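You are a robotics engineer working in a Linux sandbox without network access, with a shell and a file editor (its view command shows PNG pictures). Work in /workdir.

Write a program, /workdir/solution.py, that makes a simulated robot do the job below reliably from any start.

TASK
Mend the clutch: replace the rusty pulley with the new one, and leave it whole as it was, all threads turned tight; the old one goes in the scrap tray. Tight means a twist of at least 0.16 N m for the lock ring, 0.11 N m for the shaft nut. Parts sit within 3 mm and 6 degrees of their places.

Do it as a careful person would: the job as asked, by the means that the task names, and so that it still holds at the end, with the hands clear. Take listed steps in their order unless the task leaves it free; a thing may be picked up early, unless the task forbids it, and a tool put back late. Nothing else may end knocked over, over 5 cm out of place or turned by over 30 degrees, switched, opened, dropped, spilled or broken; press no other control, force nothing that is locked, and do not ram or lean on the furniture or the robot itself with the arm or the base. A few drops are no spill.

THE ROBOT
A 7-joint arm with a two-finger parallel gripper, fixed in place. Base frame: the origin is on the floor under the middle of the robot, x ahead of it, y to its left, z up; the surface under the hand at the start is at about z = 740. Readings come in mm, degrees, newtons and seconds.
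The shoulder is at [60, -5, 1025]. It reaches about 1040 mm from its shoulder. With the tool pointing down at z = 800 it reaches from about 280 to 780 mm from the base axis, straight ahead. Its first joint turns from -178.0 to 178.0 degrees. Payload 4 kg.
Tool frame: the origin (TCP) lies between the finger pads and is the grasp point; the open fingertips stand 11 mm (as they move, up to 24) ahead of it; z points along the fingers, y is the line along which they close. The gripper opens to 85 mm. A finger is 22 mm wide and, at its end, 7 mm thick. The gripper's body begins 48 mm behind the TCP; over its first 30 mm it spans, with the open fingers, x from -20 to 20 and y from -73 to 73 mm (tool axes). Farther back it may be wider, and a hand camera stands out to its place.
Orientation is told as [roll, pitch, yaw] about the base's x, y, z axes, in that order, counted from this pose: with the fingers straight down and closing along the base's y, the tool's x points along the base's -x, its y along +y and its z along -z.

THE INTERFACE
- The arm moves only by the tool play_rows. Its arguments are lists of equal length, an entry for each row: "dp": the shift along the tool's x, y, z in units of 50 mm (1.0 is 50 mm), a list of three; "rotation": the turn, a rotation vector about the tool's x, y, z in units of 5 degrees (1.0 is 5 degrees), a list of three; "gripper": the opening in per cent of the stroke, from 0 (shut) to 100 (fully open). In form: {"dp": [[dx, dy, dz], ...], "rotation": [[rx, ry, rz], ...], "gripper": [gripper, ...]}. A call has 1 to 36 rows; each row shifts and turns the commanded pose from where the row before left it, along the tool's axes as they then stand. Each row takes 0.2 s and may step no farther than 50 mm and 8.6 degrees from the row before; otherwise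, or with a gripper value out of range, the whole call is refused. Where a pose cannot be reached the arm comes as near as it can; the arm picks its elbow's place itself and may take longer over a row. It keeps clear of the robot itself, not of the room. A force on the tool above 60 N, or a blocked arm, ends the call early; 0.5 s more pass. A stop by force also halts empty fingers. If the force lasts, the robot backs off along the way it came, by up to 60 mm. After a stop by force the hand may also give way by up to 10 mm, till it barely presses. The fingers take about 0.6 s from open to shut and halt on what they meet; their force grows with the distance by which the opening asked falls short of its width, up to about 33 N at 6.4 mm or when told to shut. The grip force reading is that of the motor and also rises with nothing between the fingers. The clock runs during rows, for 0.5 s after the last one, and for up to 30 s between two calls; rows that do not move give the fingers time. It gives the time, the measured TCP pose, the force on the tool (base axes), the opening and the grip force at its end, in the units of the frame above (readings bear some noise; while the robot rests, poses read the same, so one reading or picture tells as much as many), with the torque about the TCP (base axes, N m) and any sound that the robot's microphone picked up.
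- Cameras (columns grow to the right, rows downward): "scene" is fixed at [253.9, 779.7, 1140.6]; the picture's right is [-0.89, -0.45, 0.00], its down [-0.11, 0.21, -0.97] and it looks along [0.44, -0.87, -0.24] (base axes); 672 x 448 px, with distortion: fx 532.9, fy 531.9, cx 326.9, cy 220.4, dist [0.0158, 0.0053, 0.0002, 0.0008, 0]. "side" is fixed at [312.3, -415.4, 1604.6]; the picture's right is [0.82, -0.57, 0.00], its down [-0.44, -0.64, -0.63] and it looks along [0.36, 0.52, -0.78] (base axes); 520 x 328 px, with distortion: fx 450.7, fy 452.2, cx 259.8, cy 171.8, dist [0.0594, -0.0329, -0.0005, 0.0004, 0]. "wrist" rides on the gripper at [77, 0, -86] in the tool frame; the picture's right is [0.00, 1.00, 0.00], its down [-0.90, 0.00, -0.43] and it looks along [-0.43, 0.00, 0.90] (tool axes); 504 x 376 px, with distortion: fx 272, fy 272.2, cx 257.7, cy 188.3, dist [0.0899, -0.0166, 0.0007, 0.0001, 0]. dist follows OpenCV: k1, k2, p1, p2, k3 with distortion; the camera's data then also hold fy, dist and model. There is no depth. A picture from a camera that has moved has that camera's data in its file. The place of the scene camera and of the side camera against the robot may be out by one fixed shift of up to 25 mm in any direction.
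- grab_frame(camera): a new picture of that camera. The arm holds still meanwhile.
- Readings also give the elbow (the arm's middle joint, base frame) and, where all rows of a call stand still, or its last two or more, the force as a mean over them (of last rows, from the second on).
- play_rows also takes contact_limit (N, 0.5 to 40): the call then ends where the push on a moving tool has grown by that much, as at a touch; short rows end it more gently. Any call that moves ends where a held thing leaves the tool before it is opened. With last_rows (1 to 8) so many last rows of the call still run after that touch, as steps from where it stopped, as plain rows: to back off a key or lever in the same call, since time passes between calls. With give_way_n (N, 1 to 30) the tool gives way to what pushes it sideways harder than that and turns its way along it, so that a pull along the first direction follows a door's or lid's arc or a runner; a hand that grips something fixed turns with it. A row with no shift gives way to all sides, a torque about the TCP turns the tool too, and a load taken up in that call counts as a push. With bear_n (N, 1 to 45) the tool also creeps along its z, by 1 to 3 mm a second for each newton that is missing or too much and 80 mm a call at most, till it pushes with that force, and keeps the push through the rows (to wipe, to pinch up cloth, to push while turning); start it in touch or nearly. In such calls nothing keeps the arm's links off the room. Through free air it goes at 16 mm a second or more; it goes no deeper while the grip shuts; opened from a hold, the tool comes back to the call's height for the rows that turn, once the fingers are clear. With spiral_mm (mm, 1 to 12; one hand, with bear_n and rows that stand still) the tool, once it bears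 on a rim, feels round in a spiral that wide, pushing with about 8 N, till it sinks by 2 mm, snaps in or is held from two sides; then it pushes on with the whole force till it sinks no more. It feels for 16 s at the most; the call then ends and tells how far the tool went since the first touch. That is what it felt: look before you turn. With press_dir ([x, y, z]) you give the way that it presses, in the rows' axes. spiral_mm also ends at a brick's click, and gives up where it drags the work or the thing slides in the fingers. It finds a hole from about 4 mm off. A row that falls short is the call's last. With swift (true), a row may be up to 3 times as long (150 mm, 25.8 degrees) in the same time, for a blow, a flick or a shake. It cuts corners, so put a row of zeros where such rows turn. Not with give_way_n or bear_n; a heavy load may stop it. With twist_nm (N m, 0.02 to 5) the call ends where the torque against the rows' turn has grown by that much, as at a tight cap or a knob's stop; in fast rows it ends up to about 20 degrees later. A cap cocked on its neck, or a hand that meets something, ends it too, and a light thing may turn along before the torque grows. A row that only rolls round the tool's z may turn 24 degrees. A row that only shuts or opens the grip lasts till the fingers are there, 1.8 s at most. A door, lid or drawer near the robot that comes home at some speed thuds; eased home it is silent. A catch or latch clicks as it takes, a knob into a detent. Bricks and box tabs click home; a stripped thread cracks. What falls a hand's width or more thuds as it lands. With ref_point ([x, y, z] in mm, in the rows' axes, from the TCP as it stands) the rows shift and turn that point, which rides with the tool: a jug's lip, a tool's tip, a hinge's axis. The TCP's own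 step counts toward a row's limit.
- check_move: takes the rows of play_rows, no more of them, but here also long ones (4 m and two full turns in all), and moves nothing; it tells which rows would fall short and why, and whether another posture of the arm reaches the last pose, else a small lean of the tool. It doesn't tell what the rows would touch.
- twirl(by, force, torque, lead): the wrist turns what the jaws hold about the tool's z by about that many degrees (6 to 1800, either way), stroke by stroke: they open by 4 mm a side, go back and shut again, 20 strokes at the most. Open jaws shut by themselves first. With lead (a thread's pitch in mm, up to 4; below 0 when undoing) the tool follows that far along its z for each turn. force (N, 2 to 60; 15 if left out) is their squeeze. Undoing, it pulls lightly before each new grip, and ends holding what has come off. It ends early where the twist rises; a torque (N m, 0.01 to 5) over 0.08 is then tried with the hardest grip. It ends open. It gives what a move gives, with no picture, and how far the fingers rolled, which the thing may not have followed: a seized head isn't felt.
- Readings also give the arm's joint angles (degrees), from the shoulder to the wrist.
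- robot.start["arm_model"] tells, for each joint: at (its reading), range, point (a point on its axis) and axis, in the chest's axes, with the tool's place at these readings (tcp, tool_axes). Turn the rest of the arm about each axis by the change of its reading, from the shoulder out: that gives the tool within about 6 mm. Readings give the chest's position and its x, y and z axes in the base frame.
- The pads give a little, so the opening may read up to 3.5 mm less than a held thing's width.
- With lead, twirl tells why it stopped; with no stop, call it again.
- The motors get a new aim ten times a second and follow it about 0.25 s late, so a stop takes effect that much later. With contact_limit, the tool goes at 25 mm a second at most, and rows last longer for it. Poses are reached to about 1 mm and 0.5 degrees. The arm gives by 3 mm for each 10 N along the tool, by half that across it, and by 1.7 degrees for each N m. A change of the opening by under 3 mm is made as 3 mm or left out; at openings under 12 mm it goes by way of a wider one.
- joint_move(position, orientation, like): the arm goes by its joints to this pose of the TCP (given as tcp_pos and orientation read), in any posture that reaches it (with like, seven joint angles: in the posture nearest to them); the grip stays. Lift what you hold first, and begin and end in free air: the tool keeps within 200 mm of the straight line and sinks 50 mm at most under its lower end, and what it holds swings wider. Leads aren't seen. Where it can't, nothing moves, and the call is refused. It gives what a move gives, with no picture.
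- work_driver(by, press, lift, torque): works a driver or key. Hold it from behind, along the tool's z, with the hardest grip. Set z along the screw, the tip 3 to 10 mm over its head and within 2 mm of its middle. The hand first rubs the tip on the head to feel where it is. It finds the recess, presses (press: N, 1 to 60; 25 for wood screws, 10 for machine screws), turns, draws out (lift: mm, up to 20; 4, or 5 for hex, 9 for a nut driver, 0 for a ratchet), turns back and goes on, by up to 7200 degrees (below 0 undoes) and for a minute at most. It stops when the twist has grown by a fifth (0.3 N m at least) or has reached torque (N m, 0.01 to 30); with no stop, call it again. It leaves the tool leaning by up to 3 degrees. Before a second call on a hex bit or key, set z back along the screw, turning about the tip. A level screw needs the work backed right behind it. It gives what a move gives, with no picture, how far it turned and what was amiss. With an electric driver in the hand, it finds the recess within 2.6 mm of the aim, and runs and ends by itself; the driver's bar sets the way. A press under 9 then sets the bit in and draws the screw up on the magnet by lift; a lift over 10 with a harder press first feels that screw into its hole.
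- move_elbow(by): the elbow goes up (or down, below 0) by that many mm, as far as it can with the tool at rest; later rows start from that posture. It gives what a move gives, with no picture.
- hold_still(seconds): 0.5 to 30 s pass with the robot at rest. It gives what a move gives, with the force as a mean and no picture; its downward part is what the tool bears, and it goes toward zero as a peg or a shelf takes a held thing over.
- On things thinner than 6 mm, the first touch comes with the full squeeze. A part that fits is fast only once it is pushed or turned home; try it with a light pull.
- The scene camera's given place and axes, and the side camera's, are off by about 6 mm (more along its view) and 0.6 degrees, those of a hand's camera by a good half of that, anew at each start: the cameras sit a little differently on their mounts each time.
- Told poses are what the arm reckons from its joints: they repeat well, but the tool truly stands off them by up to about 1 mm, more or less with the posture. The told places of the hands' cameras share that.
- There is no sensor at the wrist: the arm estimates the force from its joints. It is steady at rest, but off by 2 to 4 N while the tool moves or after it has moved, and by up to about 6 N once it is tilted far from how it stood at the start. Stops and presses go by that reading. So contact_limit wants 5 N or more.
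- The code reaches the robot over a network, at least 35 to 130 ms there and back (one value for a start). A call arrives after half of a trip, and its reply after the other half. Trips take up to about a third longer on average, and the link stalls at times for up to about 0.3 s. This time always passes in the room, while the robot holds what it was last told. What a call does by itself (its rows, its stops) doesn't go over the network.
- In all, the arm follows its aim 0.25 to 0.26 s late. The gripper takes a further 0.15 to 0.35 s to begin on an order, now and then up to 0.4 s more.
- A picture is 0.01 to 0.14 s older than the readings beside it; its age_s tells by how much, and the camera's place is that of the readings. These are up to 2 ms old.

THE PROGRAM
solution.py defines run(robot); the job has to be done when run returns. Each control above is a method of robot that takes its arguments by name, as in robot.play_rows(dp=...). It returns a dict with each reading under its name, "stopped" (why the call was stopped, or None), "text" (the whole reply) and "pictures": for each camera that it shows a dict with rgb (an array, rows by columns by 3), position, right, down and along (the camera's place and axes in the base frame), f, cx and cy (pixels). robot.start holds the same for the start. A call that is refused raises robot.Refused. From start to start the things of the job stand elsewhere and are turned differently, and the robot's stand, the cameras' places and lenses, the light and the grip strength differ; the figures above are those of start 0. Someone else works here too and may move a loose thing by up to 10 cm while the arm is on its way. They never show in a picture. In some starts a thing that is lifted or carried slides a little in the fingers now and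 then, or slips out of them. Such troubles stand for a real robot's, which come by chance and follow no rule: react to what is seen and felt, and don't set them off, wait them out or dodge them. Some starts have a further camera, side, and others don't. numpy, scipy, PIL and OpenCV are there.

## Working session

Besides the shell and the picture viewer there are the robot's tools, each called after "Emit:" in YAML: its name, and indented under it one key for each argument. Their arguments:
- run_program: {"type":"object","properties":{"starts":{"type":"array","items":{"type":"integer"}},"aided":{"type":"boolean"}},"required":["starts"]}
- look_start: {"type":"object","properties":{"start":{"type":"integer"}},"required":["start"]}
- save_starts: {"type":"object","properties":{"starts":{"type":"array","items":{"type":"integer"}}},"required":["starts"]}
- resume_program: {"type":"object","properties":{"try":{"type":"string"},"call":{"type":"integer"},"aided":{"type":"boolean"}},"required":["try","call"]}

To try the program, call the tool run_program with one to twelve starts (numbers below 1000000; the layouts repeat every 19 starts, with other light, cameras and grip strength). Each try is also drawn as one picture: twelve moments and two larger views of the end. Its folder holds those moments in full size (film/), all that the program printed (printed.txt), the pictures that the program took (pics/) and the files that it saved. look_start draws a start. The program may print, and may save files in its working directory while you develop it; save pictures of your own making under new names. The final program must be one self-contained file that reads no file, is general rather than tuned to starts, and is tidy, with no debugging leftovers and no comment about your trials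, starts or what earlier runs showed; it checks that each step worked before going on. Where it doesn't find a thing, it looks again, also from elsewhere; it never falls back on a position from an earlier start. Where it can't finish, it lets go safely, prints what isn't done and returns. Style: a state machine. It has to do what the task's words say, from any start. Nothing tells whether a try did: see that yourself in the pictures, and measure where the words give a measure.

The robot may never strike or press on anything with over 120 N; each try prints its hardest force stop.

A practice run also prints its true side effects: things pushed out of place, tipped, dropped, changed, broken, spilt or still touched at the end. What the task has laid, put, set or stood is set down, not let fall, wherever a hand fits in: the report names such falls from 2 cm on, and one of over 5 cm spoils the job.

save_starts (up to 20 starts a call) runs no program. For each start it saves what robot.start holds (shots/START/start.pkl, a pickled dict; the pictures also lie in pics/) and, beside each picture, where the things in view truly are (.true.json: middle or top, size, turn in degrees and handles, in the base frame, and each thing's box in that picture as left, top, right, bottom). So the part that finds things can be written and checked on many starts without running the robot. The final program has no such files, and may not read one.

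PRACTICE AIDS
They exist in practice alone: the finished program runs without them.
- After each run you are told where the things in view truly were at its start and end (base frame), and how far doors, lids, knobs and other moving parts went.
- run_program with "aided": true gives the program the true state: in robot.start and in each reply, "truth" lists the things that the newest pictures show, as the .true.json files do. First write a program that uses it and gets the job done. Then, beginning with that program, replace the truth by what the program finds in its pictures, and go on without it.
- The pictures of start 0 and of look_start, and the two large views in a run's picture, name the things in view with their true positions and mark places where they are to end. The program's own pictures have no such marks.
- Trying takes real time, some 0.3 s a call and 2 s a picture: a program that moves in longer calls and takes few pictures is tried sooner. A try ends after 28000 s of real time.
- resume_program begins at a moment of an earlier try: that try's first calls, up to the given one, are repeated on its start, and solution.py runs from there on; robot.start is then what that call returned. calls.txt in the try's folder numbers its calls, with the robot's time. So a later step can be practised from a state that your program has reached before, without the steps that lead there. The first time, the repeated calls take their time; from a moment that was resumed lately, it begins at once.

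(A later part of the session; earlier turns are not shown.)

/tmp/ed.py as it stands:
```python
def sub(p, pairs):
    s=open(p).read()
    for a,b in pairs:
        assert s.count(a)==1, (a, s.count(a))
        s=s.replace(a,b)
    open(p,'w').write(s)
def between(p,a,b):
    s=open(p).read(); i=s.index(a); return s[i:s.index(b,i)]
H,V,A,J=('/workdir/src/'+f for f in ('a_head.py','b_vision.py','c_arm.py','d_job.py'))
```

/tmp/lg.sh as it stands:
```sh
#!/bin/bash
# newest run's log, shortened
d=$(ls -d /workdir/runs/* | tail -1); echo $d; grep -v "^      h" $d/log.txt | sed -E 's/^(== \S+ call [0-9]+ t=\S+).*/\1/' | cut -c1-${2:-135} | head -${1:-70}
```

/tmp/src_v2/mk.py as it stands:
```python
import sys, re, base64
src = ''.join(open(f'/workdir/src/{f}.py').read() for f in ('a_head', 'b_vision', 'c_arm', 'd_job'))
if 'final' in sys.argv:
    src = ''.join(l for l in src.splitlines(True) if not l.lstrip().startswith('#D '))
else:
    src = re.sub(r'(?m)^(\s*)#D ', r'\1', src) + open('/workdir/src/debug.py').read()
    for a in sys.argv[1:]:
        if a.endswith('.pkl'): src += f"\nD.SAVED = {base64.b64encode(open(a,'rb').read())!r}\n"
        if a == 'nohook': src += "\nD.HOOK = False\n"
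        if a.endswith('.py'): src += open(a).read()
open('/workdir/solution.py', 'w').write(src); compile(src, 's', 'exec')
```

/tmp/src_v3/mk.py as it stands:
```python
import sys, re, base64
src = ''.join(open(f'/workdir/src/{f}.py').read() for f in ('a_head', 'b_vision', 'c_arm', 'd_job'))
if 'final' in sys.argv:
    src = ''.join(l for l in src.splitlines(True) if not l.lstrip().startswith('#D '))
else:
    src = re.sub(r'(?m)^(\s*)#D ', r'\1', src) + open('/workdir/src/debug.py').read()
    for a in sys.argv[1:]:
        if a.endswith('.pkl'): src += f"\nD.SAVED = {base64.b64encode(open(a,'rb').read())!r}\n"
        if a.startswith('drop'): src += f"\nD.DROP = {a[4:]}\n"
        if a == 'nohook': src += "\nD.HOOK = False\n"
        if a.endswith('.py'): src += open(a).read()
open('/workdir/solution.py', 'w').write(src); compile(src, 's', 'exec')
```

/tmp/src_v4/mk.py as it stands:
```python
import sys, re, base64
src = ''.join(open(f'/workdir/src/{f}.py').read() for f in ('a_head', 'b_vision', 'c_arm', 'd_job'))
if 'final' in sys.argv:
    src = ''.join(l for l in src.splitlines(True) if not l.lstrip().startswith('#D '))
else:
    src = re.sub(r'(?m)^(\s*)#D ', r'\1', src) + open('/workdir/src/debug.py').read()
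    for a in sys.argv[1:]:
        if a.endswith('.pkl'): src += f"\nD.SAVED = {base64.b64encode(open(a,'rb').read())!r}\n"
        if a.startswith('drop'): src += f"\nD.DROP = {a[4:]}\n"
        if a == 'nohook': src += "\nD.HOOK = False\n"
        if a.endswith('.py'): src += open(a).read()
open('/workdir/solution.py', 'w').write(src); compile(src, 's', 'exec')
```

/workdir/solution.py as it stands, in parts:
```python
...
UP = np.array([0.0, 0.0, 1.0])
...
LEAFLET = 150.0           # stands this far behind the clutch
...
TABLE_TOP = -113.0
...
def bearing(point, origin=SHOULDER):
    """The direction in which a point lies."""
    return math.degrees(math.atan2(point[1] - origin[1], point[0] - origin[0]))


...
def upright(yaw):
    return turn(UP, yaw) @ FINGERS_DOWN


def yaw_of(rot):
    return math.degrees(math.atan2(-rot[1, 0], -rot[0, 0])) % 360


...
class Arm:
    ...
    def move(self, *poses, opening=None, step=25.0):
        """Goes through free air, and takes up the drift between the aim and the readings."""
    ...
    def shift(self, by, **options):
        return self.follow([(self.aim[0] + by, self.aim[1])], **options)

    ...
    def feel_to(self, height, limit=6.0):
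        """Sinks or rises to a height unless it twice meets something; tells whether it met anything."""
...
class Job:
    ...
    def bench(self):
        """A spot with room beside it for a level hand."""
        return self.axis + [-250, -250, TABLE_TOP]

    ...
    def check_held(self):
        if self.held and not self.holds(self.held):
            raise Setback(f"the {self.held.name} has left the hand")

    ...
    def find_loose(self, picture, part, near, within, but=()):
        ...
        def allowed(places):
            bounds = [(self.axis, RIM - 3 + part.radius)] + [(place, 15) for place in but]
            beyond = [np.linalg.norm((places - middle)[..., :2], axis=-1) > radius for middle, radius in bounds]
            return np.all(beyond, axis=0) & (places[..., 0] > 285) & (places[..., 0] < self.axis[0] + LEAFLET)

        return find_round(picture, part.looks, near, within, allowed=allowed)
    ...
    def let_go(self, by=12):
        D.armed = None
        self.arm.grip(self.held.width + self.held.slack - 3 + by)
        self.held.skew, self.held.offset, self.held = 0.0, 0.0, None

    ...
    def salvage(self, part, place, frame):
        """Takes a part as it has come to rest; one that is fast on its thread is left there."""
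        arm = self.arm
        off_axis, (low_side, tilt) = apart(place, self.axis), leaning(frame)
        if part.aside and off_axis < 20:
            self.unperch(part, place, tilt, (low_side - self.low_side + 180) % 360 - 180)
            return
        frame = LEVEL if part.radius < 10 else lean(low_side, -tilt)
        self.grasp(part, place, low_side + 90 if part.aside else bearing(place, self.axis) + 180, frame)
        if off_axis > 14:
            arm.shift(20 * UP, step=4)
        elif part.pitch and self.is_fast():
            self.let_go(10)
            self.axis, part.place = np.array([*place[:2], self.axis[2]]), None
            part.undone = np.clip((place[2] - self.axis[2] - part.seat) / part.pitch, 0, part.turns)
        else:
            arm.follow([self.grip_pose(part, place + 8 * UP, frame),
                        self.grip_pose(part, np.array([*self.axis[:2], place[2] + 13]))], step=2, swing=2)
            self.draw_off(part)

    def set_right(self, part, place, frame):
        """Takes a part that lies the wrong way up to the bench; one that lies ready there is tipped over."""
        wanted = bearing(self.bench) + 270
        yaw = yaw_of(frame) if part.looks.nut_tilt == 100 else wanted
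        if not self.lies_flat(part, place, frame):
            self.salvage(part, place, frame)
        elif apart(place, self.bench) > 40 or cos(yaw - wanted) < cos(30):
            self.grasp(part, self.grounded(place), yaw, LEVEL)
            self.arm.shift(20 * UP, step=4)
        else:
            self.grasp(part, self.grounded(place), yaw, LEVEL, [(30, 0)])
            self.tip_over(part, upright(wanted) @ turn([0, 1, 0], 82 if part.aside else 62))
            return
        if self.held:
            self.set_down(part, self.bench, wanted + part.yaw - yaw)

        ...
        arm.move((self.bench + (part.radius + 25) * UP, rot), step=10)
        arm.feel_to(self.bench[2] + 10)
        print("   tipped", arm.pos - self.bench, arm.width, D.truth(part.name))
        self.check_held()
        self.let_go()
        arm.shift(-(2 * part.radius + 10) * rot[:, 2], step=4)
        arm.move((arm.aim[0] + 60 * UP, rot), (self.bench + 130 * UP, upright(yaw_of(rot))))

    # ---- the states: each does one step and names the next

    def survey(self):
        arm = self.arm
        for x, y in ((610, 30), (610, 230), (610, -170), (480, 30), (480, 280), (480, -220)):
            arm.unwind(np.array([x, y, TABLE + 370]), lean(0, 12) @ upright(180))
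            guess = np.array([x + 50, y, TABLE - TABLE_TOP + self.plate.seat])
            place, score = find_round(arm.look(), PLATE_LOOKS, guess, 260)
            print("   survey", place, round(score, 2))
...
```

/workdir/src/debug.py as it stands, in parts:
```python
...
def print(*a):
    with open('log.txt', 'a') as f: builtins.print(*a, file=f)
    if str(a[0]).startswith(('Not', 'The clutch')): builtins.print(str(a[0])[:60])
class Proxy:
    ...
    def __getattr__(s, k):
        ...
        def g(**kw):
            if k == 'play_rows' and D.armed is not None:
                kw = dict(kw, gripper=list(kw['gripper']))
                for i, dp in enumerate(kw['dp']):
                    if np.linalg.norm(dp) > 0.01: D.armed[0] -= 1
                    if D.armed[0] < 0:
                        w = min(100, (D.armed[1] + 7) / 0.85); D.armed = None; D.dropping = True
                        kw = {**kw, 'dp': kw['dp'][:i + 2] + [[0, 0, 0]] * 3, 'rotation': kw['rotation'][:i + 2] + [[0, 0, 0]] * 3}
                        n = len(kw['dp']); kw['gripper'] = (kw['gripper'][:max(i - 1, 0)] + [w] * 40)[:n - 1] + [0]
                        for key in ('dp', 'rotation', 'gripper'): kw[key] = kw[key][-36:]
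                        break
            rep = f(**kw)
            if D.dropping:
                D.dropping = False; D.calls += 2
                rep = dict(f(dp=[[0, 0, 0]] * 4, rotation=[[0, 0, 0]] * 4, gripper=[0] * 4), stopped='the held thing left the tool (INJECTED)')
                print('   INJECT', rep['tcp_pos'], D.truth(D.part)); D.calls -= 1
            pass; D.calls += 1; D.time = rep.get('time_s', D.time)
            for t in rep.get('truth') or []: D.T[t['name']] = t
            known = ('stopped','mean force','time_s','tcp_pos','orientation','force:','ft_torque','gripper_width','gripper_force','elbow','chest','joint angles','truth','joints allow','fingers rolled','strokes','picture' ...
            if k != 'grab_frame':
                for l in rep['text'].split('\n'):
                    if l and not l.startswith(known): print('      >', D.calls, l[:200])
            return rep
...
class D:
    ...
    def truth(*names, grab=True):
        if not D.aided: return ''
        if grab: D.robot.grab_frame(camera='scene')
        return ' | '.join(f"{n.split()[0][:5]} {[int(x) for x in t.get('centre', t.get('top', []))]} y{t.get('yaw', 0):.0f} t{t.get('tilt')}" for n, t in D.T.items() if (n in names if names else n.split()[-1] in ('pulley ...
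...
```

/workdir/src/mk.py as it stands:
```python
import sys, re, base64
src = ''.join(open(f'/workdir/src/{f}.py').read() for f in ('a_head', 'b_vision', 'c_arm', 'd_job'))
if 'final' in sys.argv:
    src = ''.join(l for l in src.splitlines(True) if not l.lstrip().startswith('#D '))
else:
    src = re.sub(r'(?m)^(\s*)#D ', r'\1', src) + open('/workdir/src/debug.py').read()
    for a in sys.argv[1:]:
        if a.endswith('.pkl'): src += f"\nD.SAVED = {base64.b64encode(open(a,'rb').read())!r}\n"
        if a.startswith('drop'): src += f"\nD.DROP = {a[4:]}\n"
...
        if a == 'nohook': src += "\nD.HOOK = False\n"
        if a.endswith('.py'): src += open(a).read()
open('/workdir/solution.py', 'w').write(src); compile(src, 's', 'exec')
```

View /tmp/v.png

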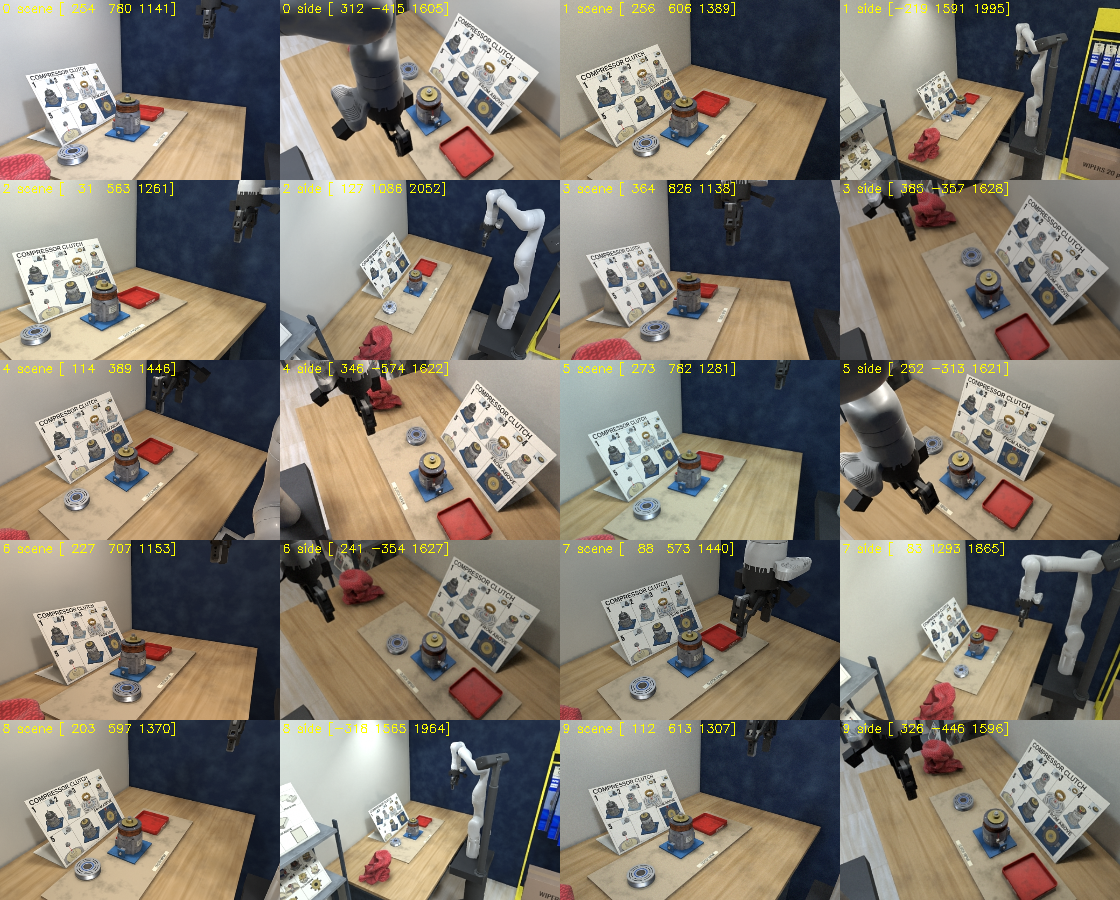

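```bash
cd /workdir; python3 - <<'E'
exec(open('/tmp/ed.py').read())
sub(J,[("return self.axis + [-250, -250, TABLE_TOP]","return self.axis + [-235, 255, TABLE_TOP]"),
("wanted = bearing(self.bench) + 270","wanted = bearing(self.bench) + 90"),
("""            return np.all(beyond, axis=0) & (places[..., 0] > 285) & (places[..., 0] < self.axis[0] + LEAFLET)
""","""            x, y = (places - self.axis).T[:2].transpose(0, 2, 1)
            return np.all(beyond, axis=0) & (places[..., 0] > 285) & (x < LEAFLET) & (np.abs(y) < 430)
"""),
("82 if part.aside else 62","78 if part.aside else 62"),
(between(J,"        arm.shift(20 * UP, step=4)\n        arm.move((arm.aim[0] + 60 * UP, arm.aim[1])","    # ---- the states"),
"""        spot = self.bench - rot @ [0, part.aside, 0]
        arm.shift(20 * UP, step=4)
        arm.move((arm.aim[0] + 20 * UP, arm.aim[1]), (spot + (part.radius + 30) * UP, rot), step=5)
        arm.feel_to(spot[2] + 10)
        #D print("   tipped", arm.pos - self.bench, arm.width, D.truth(part.name))
        self.check_held()
        self.let_go()
        #D for _ in range(10): print("     back", arm.pos - self.bench, D.truth(part.name)); arm.shift(-10 * rot[:, 2], step=4)
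        #X arm.shift(-(2 * part.radius + 10) * rot[:, 2], step=4)
        arm.move((arm.aim[0] + 60 * UP, rot), (self.bench + 130 * UP, upright(yaw_of(rot))))

""")])
sub('/workdir/src/debug.py',[("'joints allow',","'stops so far','hardest press','joints allow',")])
E
python3 src/mk.py nohook runs/049_start10/s203_recover.pkl stop=fetch_pulley most=1; sed -i 's/^def fetch_pulley(self): return None/def fetch_pulley(self): return None/' solution.py
```

```text
(no output)
```

Emit:
resume_program:
  try: "049_start10"
  call: 203
  aided: true

```text
start 10: the program ran to its end; ended at 867 s after 94 calls; force stops 0; side effects: none; picture: runs/062_start10/film.png
truly, at the start (base frame, mm): new pulley middle [714.0, 284.0, 762.0], turned -108.0 degrees; drive plate middle [661.0, 130.0, 893.0], turned -90.0 degrees; shaft nut middle [661.0, 130.0, 911.0], turned -90.0 degrees; rusty pulley middle [661.0, 130.0, 866.0], turned -90.0 degrees; scrap tray top [681.0, -85.0, 753.0], turned -90.0 degrees
truly, at the end (base frame, mm): new pulley middle [454.0, 366.0, 788.0], turned 53.0 degrees; drive plate middle [411.0, 4.0, 753.0], turned -91.0 degrees; lock ring middle [412.0, 255.0, 744.0], turned 151.0 degrees; shaft nut middle [411.0, 129.0, 744.0], turned 150.0 degrees; rusty pulley middle [686.0, -85.0, 766.0], turned -44.0 degrees; scrap tray top [681.0, -85.0, 753.0], turned -90.0 degrees; small compressor middle [661.0, 130.0, 833.0], turned -90.0 degrees; clutch repair board middle [646.0, 130.0, 744.0], turned -90.0 degrees; clutch leaflet middle [918.0, 133.0, 873.0], turned -91.0 degrees; scrap tray middle [681.0, -85.0, 763.0], turned -90.0 degrees
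Not done:
```

```bash
cd /workdir; /tmp/lg.sh 60 | grep -v "pose .* 0 \[" | head -42; python3 src/mk.py nohook runs/046_start16/s096_recover.pkl stop=remove_plate most=1
```

```text
/workdir/runs/062_start10
== recover call 204 t=0
   pose new pulley 1 [661.4 129.5 842.4] [-67.   7.] 125 0.27 
   sighting new pulley [702.  293.9 749.5] 0.76
   pose new pulley 1 [702.7 293.7 750.3] [8. 0.] 306 0.69 
   grasp 136.36664006096387 0 0 [ 0.1 -0.9  0.1] [0.2, 1.4, -0.3]
   take new pulley [720.9 314.6 783. ] 38.0 35.1
   lay error -1.8
   sighting new pulley [427.6 384.8 749.5] 0.76
   pose new pulley 1 [427.8 384.6 741.6] [58.  0.] 233 0.72 
   grasp 136.36664006096387 30 0 [ 0.5 -0.   0.2] [0.4, 0.3, -1.1]
   take new pulley [452.3 401.3 778.1] 38.4 34.4
   tipped [20.4 21.4 50.5] 36.4 new [450, 364, 788] y38 t87
     back [20.4 21.4 50.5] new [454, 366, 788] y53 t90
     back [12.8 28.5 52.3] new [454, 366, 788] y53 t90
     back [ 5.5 34.4 54. ] new [454, 366, 788] y53 t90
     back [-1.1 41.1 56.6] new [454, 366, 788] y53 t90
     back [-7.7 48.1 58.8] new [454, 366, 788] y53 t90
     back [-14.7  54.8  61. ] new [454, 366, 788] y53 t90
     back [-22.3  60.8  62.8] new [454, 366, 788] y53 t90
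     back [-28.9  67.8  65.1] new [454, 366, 788] y53 t90
     back [-36.1  73.9  67.2] new [454, 366, 788] y53 t90
     back [-43.2  81.5  68.9] new [454, 366, 788] y53 t90
   sighting new pulley [231.5 189.4 749.5] -0.0
   sighting new pulley [231.5 189.4 749.5] -0.0
   sighting new pulley [205.2 189.3 749.5] -0.0
   sighting new pulley [205.2 189.3 749.5] -0.0
   sighting new pulley [454.9 344.6 749.5] 0.05
   sighting new pulley [454.9 344.6 749.5] 0.05
   sighting new pulley [231.1  59.  749.5] -0.0
   sighting new pulley [231.1  59.  749.5] -0.0
   sighting new pulley [607.7 204.  749.5] 0.06
   sighting new pulley [607.7 204.  749.5] 0.06
   sighting new pulley [205.3 389.4 749.5] -0.0
   sighting new pulley [205.3 389.4 749.5] -0.0
   sighting new pulley [204.9 -11.  749.5] -0.0
   sighting new pulley [204.9 -11.  749.5] -0.0
   pose new pulley 1 [661.6 129.4 842.2] [-76.   6.] 335 0.27 
Setback: the new pulley is nowhere to be seen.
== give_up call 295 t=854.4
Not done: fitting the new pulley; screwing the lock ring tight; fitting the drive plate; screwing the shaft nut tight; the last check.
== give_up call 297 t=866.4
```

Emit:
resume_program:
  try: "046_start16"
  call: 96
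  aided: true

```text
start 16: the program ran to its end; ended at 504 s after 76 calls; force stops 0; side effects: none; picture: runs/063_start16/film.png
truly, at the start (base frame, mm): new pulley middle [646.0, 164.0, 762.0], turned 177.0 degrees; drive plate middle [661.0, -20.0, 893.0], turned -90.0 degrees; shaft nut middle [661.0, -20.0, 911.0], turned -90.0 degrees; rusty pulley middle [661.0, -20.0, 866.0], turned -90.0 degrees; scrap tray top [681.0, -235.0, 753.0], turned -90.0 degrees
truly, at the end (base frame, mm): new pulley middle [646.0, 164.0, 762.0], turned 177.0 degrees; drive plate middle [388.0, 306.0, 753.0], turned 115.0 degrees; lock ring middle [661.0, -20.0, 884.0], turned -90.0 degrees; rusty pulley middle [661.0, -20.0, 866.0], turned -90.0 degrees; scrap tray top [681.0, -235.0, 753.0], turned -90.0 degrees; clutch repair board middle [646.0, -20.0, 744.0], turned -90.0 degrees; small compressor middle [661.0, -20.0, 833.0], turned -90.0 degrees
```

```bash
cd /workdir; /tmp/lg.sh 60 | head -32
```

```text
/workdir/runs/063_start16
== recover call 97 t=0
   sighting drive plate [538.9 -83.5 749.3] 0.68
   pose drive plate 0 [542.  -78.7 747. ] [-9. 23.] 39 0.14 drive [539, -84, 762] y-36 t180
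   pose drive plate 1 [539.6 -83.5 748.8] [-10.   1.] 189 0.5 
   grasp 302.7399229169631 0 0 [ 0.1 -0.1 -0. ] [2.8, -1.0, 1.2]
   take drive plate [ 510.5 -102.4  795.4] 23.9 31.7
   lay error 2.8
   sighting drive plate [426.5 235.9 749.3] 0.74
   pose drive plate 0 [427.  238.4 741.8] [-40.  21.] 293 0.12 drive [427, 236, 754] y-39 t180
   pose drive plate 1 [426.9 236.1 739.7] [-11.   0.] 326 0.53 
   grasp 122.7399229169631 30 0 [-0.5  0.1 -0. ] [2.3, -1.4, 0.3]
   take drive plate [458.4 249.5 786.1] 23.1 32.1
   tipped [28.3 19.4 43.4] 22.9 drive [444, 207, 788] y79 t72
     back [28.1 18.6 43.4] drive [440, 210, 784] y76 t49
     back [22.8 26.8 45. ] drive [437, 217, 784] y78 t51
     back [17.  35.4 47. ] drive [434, 224, 785] y83 t53
     back [12.6 43.3 49.1] drive [431, 232, 785] y85 t56
     back [ 7.1 51.1 51.3] drive [429, 239, 786] y88 t58
     back [ 2.  59.9 53.4] drive [425, 248, 787] y89 t61
     back [-3.1 67.6 55.3] drive [422, 254, 787] y90 t63
     back [-8.2 75.9 57.6] drive [419, 262, 787] y89 t67
     back [-13.6  84.1  59.7] drive [416, 270, 788] y89 t70
     back [-18.6  92.2  62.3] drive [413, 275, 788] y93 t70
   sighting drive plate [392.2 294.7 749.3] 0.2
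   pose drive plate 0 [388.4 306.1 741.4] [17.  0.] 155 0.58 drive [388, 306, 753] y115 t0
   pose drive plate 1 [398.7 308.7 732. ] [-95.  13.] 31 0.19 
== remove_plate call 171 t=496.2
== give_up call 172 t=496.2
```

```bash
cd /workdir; wc src/*.py; cat src/mk.py; cat src/a_head.py
```

```text
  191  1060  7100 src/a_head.py
  195  1418 10292 src/b_vision.py
  162   892  7680 src/c_arm.py
  974  5365 46684 src/d_job.py
   86   680  5900 src/debug.py
   14    92   867 src/mk.py
 1622  9507 78523 total
import sys, re, base64
src = ''.join(open(f'/workdir/src/{f}.py').read() for f in ('a_head', 'b_vision', 'c_arm', 'd_job'))
if 'final' in sys.argv:
    src = ''.join(l for l in src.splitlines(True) if not l.lstrip().startswith('#D '))
else:
    src = re.sub(r'(?m)^(\s*)#D ', r'\1', src) + open('/workdir/src/debug.py').read()
    for a in sys.argv[1:]:
        if a.endswith('.pkl'): src += f"\nD.SAVED = {base64.b64encode(open(a,'rb').read())!r}\n"
        if a.startswith('drop'): src += f"\nD.DROP = {a[4:]}\n"
        if a.startswith('stop='): src += f"\ndef {a[5:]}(self): return None\nJob.{a[5:]} = {a[5:]}\n"
        if a.startswith('most='): src += f'\nMOST_SETBACKS = {a[5:]}\n'
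        if a == 'nohook': src += "\nD.HOOK = False\n"
        if a.endswith('.py'): src += open(a).read()
open('/workdir/solution.py', 'w').write(src); compile(src, 's', 'exec')
"""Mend the compressor clutch: strip it, swap the pulley and build it up again.

Lengths are in mm and angles in degrees, in the base frame. The place of a
round part is the middle of its underside.
"""
import itertools
import math
from collections import Counter
from dataclasses import dataclass, field, replace

import cv2
import numpy as np
from scipy.spatial.transform import Rotation

UP = np.array([0.0, 0.0, 1.0])
LEVEL = np.eye(3)
MOST_SETBACKS = 9         # in one stage of the job

# The robot.
FINGERS_DOWN = np.diag([-1.0, 1.0, -1.0])
SHOULDER = np.array([60.0, 0.0, 1025.0])
ARM_SPAN = 718.0          # shoulder to wrist, with the elbow still a little bent
HAND_LENGTH = 309.5       # wrist to TCP
STROKE = 85.0
TABLE = 740.0
HOVER = 50.0              # the hand looks at a thing from this far over its grip
OVER_RIM = 42.0           # a pulley is carried into the tray this far over its floor
HAND_OUTLINE = np.array(  # in tool axes: camera, body, knuckles and fingertips
    [[x * a, y * b, z] for x, y, z in ((0, 48, -85), (34, 34, -85), (46, 0, -85), (46, 0, -130), (20, 68, -50),
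                                       (20, 0, -50), (11, 40, 0)) for a in (-1, 1) for b in (-1, 1)]
    + [[x, y, -86] for x in (70, 102) for y in (-22, 22)], float)
GRIP_WAYS = tuple((skew, offset) for offset in (0, 6, -6) for skew in (0, 12, 25, 35))  # the plainest first

LEAFLET = 150.0           # stands this far behind the clutch

# The clutch: heights above the seat of the pulley.
TABLE_TOP = -113.0
BOARD_TOP = -104.0
TRAY_FLOOR = -100.0
FOOT_TOP = -95.0
TRAY_RIM = -76.0
SHAFT_TIP = 63.0
CLEAR = 122.0             # with the TCP this high, the hand passes well over the shaft

# The pulley, and how it rests askew on the nose of the compressor.
RIM = 47.7
THICK = 26.0
PERCH_HEIGHT = 29.7
PERCH_TILT = 19.0

# Tints, as weights of the logarithms of red, green and blue.
YELLOW = np.array([0.5, 0.5, -1.0])
RED = np.array([1.0, -1.0, 0.0])


class Setback(Exception):
    """A step did not work."""


@dataclass(frozen=True)
class Looks:
    """How a round thing is known; circles are (radius, height above its place)."""
    edges: tuple              # the circles along which it shows an edge
    least_score: float
    tints: tuple = ()         # pairs of circle and tint
    least_tint: float = 0.0   # what these have to add up to
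    nut_tilt: float = None    # for the shaft nut, whose edges are not all round: how it rests


NUT_LOOKS = Looks(((4.0, 9.0), (7.4, 9.0), (9.0, 1.0)), 0.3, nut_tilt=0.0)
RING_LOOKS = Looks(((15.0, 9.0), (20.7, 9.0)), 0.25, (((18.0, 9.0), YELLOW),), 0.25)
PLATE_LOOKS = Looks(((47.1, 4.0), (31.9, 12.7), (14.0, 27.0)), 0.2,
                    (((24.0, 12.7), YELLOW), ((41.0, 4.0), -YELLOW)), 0.3)
PULLEY_EDGES = tuple((radius, THICK) for radius in (15.2, 18.9, 22.6, 47.4))
NEW_LOOKS = Looks(PULLEY_EDGES + ((31.8, THICK), (39.8, THICK)), 0.27,
                  (((20.7, THICK), -YELLOW), ((35.0, THICK), -RED)))
RUSTY_LOOKS = Looks(PULLEY_EDGES, 0.25, (((35.0, THICK), RED), ((20.7, THICK), -RED)), 0.15)
FLIPPED_PLATE_LOOKS = Looks(((47.1, 27.0), (23.0, 27.0), (5.5, 18.0)), 0.2,
                            (((12.0, 18.0), YELLOW), ((36.0, 27.0), -YELLOW)), 0.2)
FLIPPED_NEW_LOOKS = replace(NEW_LOOKS, edges=PULLEY_EDGES + ((25.7, THICK), (41.8, THICK)))
NOSE_LOOKS = Looks(((41.0, 16.0), (29.0, 16.0), (15.0, 32.0)), 0.35)


@dataclass(eq=False)
class Part:
    name: str
    looks: Looks
    seat: float               # height of its place on the clutch
    height: float
    width: float              # opening of the jaws that hold it
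    depth: float              # TCP above its place when it is held
    shelf: float = 0.0        # height at which the open fingertips land on it or beside it
    aside: float = 0.0        # its axis from the TCP, along the tool's y
    slack: float = 3.0        # by how much the opening may differ from the width
    upset: tuple = ()         # the same part as it is when it lies the wrong way up
    pitch: float = 0.0
    turns: float = 0.0        # from the start of its thread to its seat
    tight: float = 0.0        # the twist that it has to hold, in N m
    undone: float = 0.0       # the turns by which it stands off its seat
    place: np.ndarray = None  # where it lies; None while it is on the clutch
    yaw: float = 180.0        # of the hand that takes it or lays it down
    skew: float = 0.0         # of the fingers against its axis, about the line along which they close
    offset: float = 0.0       # its axis from the TCP, along the tool's x
    error: np.ndarray = field(default_factory=lambda: np.zeros(3))  # of the camera on it, in tool axes

    @property
    def radius(self):
        return max(radius for radius, _ in self.looks.edges)

    @property
    def level(self):
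        """The height at which it stands on the clutch."""
        return self.seat + self.undone * self.pitch

    def plain_yaw(self, place):
        """A pulley is held by the wall nearest to the robot, anything else with the jaws across."""
        return bearing(place) + 270 if self.aside else 180.0


def sin(angle):
    return math.sin(math.radians(angle))


def cos(angle):
    return math.cos(math.radians(angle))


def heading(angle):
    return np.array([cos(angle), sin(angle), 0.0])


def turn(axis, angle):
    return Rotation.from_rotvec(np.asarray(axis) * math.radians(angle)).as_matrix()


def bearing(point, origin=SHOULDER):
    """The direction in which a point lies."""
    return math.degrees(math.atan2(point[1] - origin[1], point[0] - origin[0]))


def apart(a, b):
    return float(np.linalg.norm((a - b)[:2]))


def upright(yaw):
    return turn(UP, yaw) @ FINGERS_DOWN


def yaw_of(rot):
    return math.degrees(math.atan2(-rot[1, 0], -rot[0, 0])) % 360


def wrist_yaw(yaw, point):
    """A yaw at a point, counted as the wrist has it: its stop lies at the point's bearing."""
    return bearing(point) + (yaw - bearing(point)) % 360


def lean(direction, angle):
    """The turn that swings the fingertips of an upright hand toward a direction."""
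    return turn(heading(direction - 90), angle)


def leaning(frame):
    """The heading of a leaning thing's low side, and its tilt."""
    return bearing(frame[:, 2], np.zeros(3)), math.degrees(math.acos(min(frame[2, 2], 1.0)))


def in_reach(pos, rot, slack=5.0):
    return np.linalg.norm(pos - HAND_LENGTH * rot[:, 2] - SHOULDER) <= ARM_SPAN + slack


def drawn_in(pos, rot):
    """A pose, drawn toward the robot as far as the arm needs it."""
    while not in_reach(pos, rot) and apart(pos, SHOULDER) > 300:
        pos = pos - 5 * heading(bearing(pos))
    return pos, rot


def lean_to_reach(point, rot=FINGERS_DOWN):
    """The least outward lean with which the hand gets to a point."""
    for angle in range(30):
        swing = lean(bearing(point), angle)
        if in_reach(point, swing @ rot, 0):
            break
    return swing


def tip_ahead(width):
    """How far the fingertips stand ahead of the TCP at an opening."""
    return 24.0 - 53.6 * (1 - math.sqrt(1 - ((width / 2 - 5.2) / 57) ** 2))
```

```bash
cd /workdir; cat src/c_arm.py
```

```text
# ---------------------------------------------------------------- moving

class Arm:
    """Moves the hand through poses and keeps the latest readings."""

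    def __init__(self, robot):
        self.robot = robot
        self.note(robot.start)
        self.aim = self.pos, self.rot
        self.opening = min(self.width, STROKE)
        self.camera_shift = np.zeros(3)

    def note(self, reply):
        self.reply = reply
        self.pos = np.array(reply["tcp_pos"], float)
        self.rot = Rotation.from_euler("xyz", reply["orientation"], degrees=True).as_matrix() @ FINGERS_DOWN
        self.width = reply["gripper_width"]
        self.stopped = reply["stopped"] or ""

    @property
    def yaw(self):
        """The hand's yaw, counted on past a full turn as the wrist has it."""
        wrist = self.reply["joint angles"][6] + bearing(self.pos) + 180
        return wrist + (yaw_of(self.rot) - wrist + 180) % 360 - 180

    def look(self):
        picture = self.robot.grab_frame(camera="wrist")["pictures"]["wrist"]
        #D D.keep(picture, self)
        return prepared(picture, self.rot @ self.camera_shift)

    def follow(self, poses, openings=None, step=25.0, swing=8.0, rest=0, **options):
        """Runs through poses (position, axes); tells whether it got to the last one unstopped."""
        pos, rot = self.aim
        rows = []
        for (goal, goal_rot), opening in zip(poses, openings or [self.opening] * len(poses)):
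            twist = Rotation.from_matrix(rot.T @ goal_rot).as_rotvec()
            count = max(1, math.ceil(max(np.linalg.norm(goal - pos) / step, np.degrees(np.linalg.norm(twist)) / swing)))
            for i in range(count):
                axes = rot @ Rotation.from_rotvec(twist * i / count).as_matrix()
                rows.append(((axes.T @ (goal - pos) / count / 50).tolist(), (np.degrees(twist) / count / 5).tolist(),
                             float(np.clip(100 * opening / STROKE, 0, 100))))
            pos, rot, self.opening = goal, goal_rot, opening
        rows += [([0, 0, 0], [0, 0, 0], rows[-1][2])] * rest
        for first in range(0, len(rows), 36):
            shifts, turns, grips = (list(column) for column in zip(*rows[first:first + 36]))
            self.note(self.robot.play_rows(dp=shifts, rotation=turns, gripper=grips, **options))
            if self.stopped:
                #D "force on the tool changed" in self.stopped or print("   stop:", self.stopped[:60], self.pos)
                self.aim = self.pos, self.rot
                return False
        self.aim = pos, rot
        return True

    def move(self, *poses, opening=None, step=25.0):
        """Goes through free air, and takes up the drift between the aim and the readings."""
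        openings = None if opening is None else [opening] * len(poses)
        for _ in range(2):
            if not self.follow(poses, openings, step, rest=1):
                raise Setback("the hand was stopped on its way")
            poses = poses[-1:]
            goal, goal_rot = poses[0]
            miss = Rotation.from_matrix(self.rot @ goal_rot.T).as_rotvec()
            if np.linalg.norm(self.pos - goal) < 4 and np.degrees(np.linalg.norm(miss)) < 2:
                self.aim = (goal + self.pos) / 2, Rotation.from_rotvec(miss / 2).as_matrix() @ goal_rot
                return
            self.aim = self.pos, self.rot
        raise Setback("the hand does not get to its goal")

    def shift(self, by, **options):
        return self.follow([(self.aim[0] + by, self.aim[1])], **options)

    def roll(self, angle, rise=0.0, **options):
        """Turns the upright hand, clockwise from above for a positive angle."""
        pos, rot = self.aim
        return self.follow([(pos + share * rise * UP, turn(UP, -share * angle) @ rot) for share in (0.5, 1)], **options)

    def grip(self, opening):
        self.follow([self.aim], [opening], rest=2)

    def feel_to(self, height, limit=6.0):
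        """Sinks or rises to a height unless it twice meets something; tells whether it met anything."""
        pos, rot = self.aim
        touched = None
        for _ in range(5):
            if self.follow([(np.array([pos[0], pos[1], height]), rot)], step=2.0, contact_limit=limit):
                return False
            self.aim = np.array([pos[0], pos[1], self.pos[2]]), rot
            if touched is not None and abs(touched - self.pos[2]) < 0.8:
                break
            touched = self.pos[2]
        return True

    def feel_in(self, force, width):
        """Bears down and feels round for the hole."""
        self.follow([self.aim], rest=3, bear_n=force, spiral_mm=width)
        self.aim = self.pos, self.rot

    def twirl(self, **options):
        self.note(self.robot.twirl(**options))
        self.aim = self.pos, self.rot
        self.opening = 0.0 if self.reply["gripper_force"] > 5 else self.width
        #D print("   twirl", options, self.pos, round(self.yaw), self.width, self.reply.get("fingers rolled"), self.stopped[:90])
        return abs(self.reply.get("fingers rolled") or 0.0)

    def unwind(self, pos, rot):
        """Goes to a pose by the joints, into the plain posture with the elbow up."""
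        angles = Rotation.from_matrix(rot @ FINGERS_DOWN).as_euler("xyz", degrees=True)
        like = [bearing(pos), 40, 0, 65, 0, 75, (angles[2] - bearing(pos)) % 360 - 180]
        self.note(self.robot.joint_move(position=pos.tolist(), orientation=angles.tolist(), like=like))
        self.aim = self.pos, self.rot
        if self.stopped:
            raise Setback("the arm was stopped on its way")
        self.aim = pos, rot


class Hook:
    """Steers the hand from one side of the compressor by the tip of its lower finger.

    The tip stands `out` from the axis and `up` from the pulley's seat; the fingers
    point toward the heading `side`, downward by `slope`, and are `gap` apart.
    """

    def __init__(self, arm, axis, **stance):
        self.arm, self.axis, self.stance = arm, axis, stance

    def pose(self, out, up, slope, side, gap):
        rot = lean(side, 90 - slope) @ upright(side + 90)
        return self.axis - out * heading(side) + up * UP - rot @ [0, gap / 2, tip_ahead(gap)], rot

    def plan(self, rows, **stance):
        """The stances on the way to a new one, row by row."""
        old, self.stance = self.stance, {**self.stance, **stance}
        return [{key: old[key] + (self.stance[key] - old[key]) * i / rows for key in old} for i in range(1, rows + 1)]

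    def run(self, steps, rest=0, grip=None):
        """Runs through stances; grip is an opening, None to keep it, or "gap" to follow the gap."""
        openings = [step["gap"] if grip == "gap" else self.arm.opening if grip is None else grip for step in steps]
        self.arm.follow([self.pose(**step) for step in steps], openings, rest=rest)
        #D D.hook(self)

    def to(self, rows, rest=0, grip=None, **stance):
        self.run(self.plan(rows, **stance), rest, grip)

    @property
    def slope(self):
        return -math.degrees(math.asin(self.arm.rot[2, 2]))

    @property
    def tip(self):
        """Where the tip is, as (out, up)."""
        arm = self.arm
        tip = arm.pos + arm.rot @ [0, arm.width / 2, tip_ahead(arm.width)] - self.axis
        return -tip @ heading(self.stance["side"]), tip[2]

    def at_rim(self, place, frame, bite, gap=THICK):
        """The pose in which the fingers reach `bite` over the near rim of a pulley."""
        side = self.stance["side"]
        rot = frame @ lean(side, 90) @ upright(side + 90)
        tip = place - frame @ ((RIM - bite) * heading(side) + (gap - THICK) / 2 * UP)
        return tip - rot @ [0, gap / 2, tip_ahead(gap)], rot
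```

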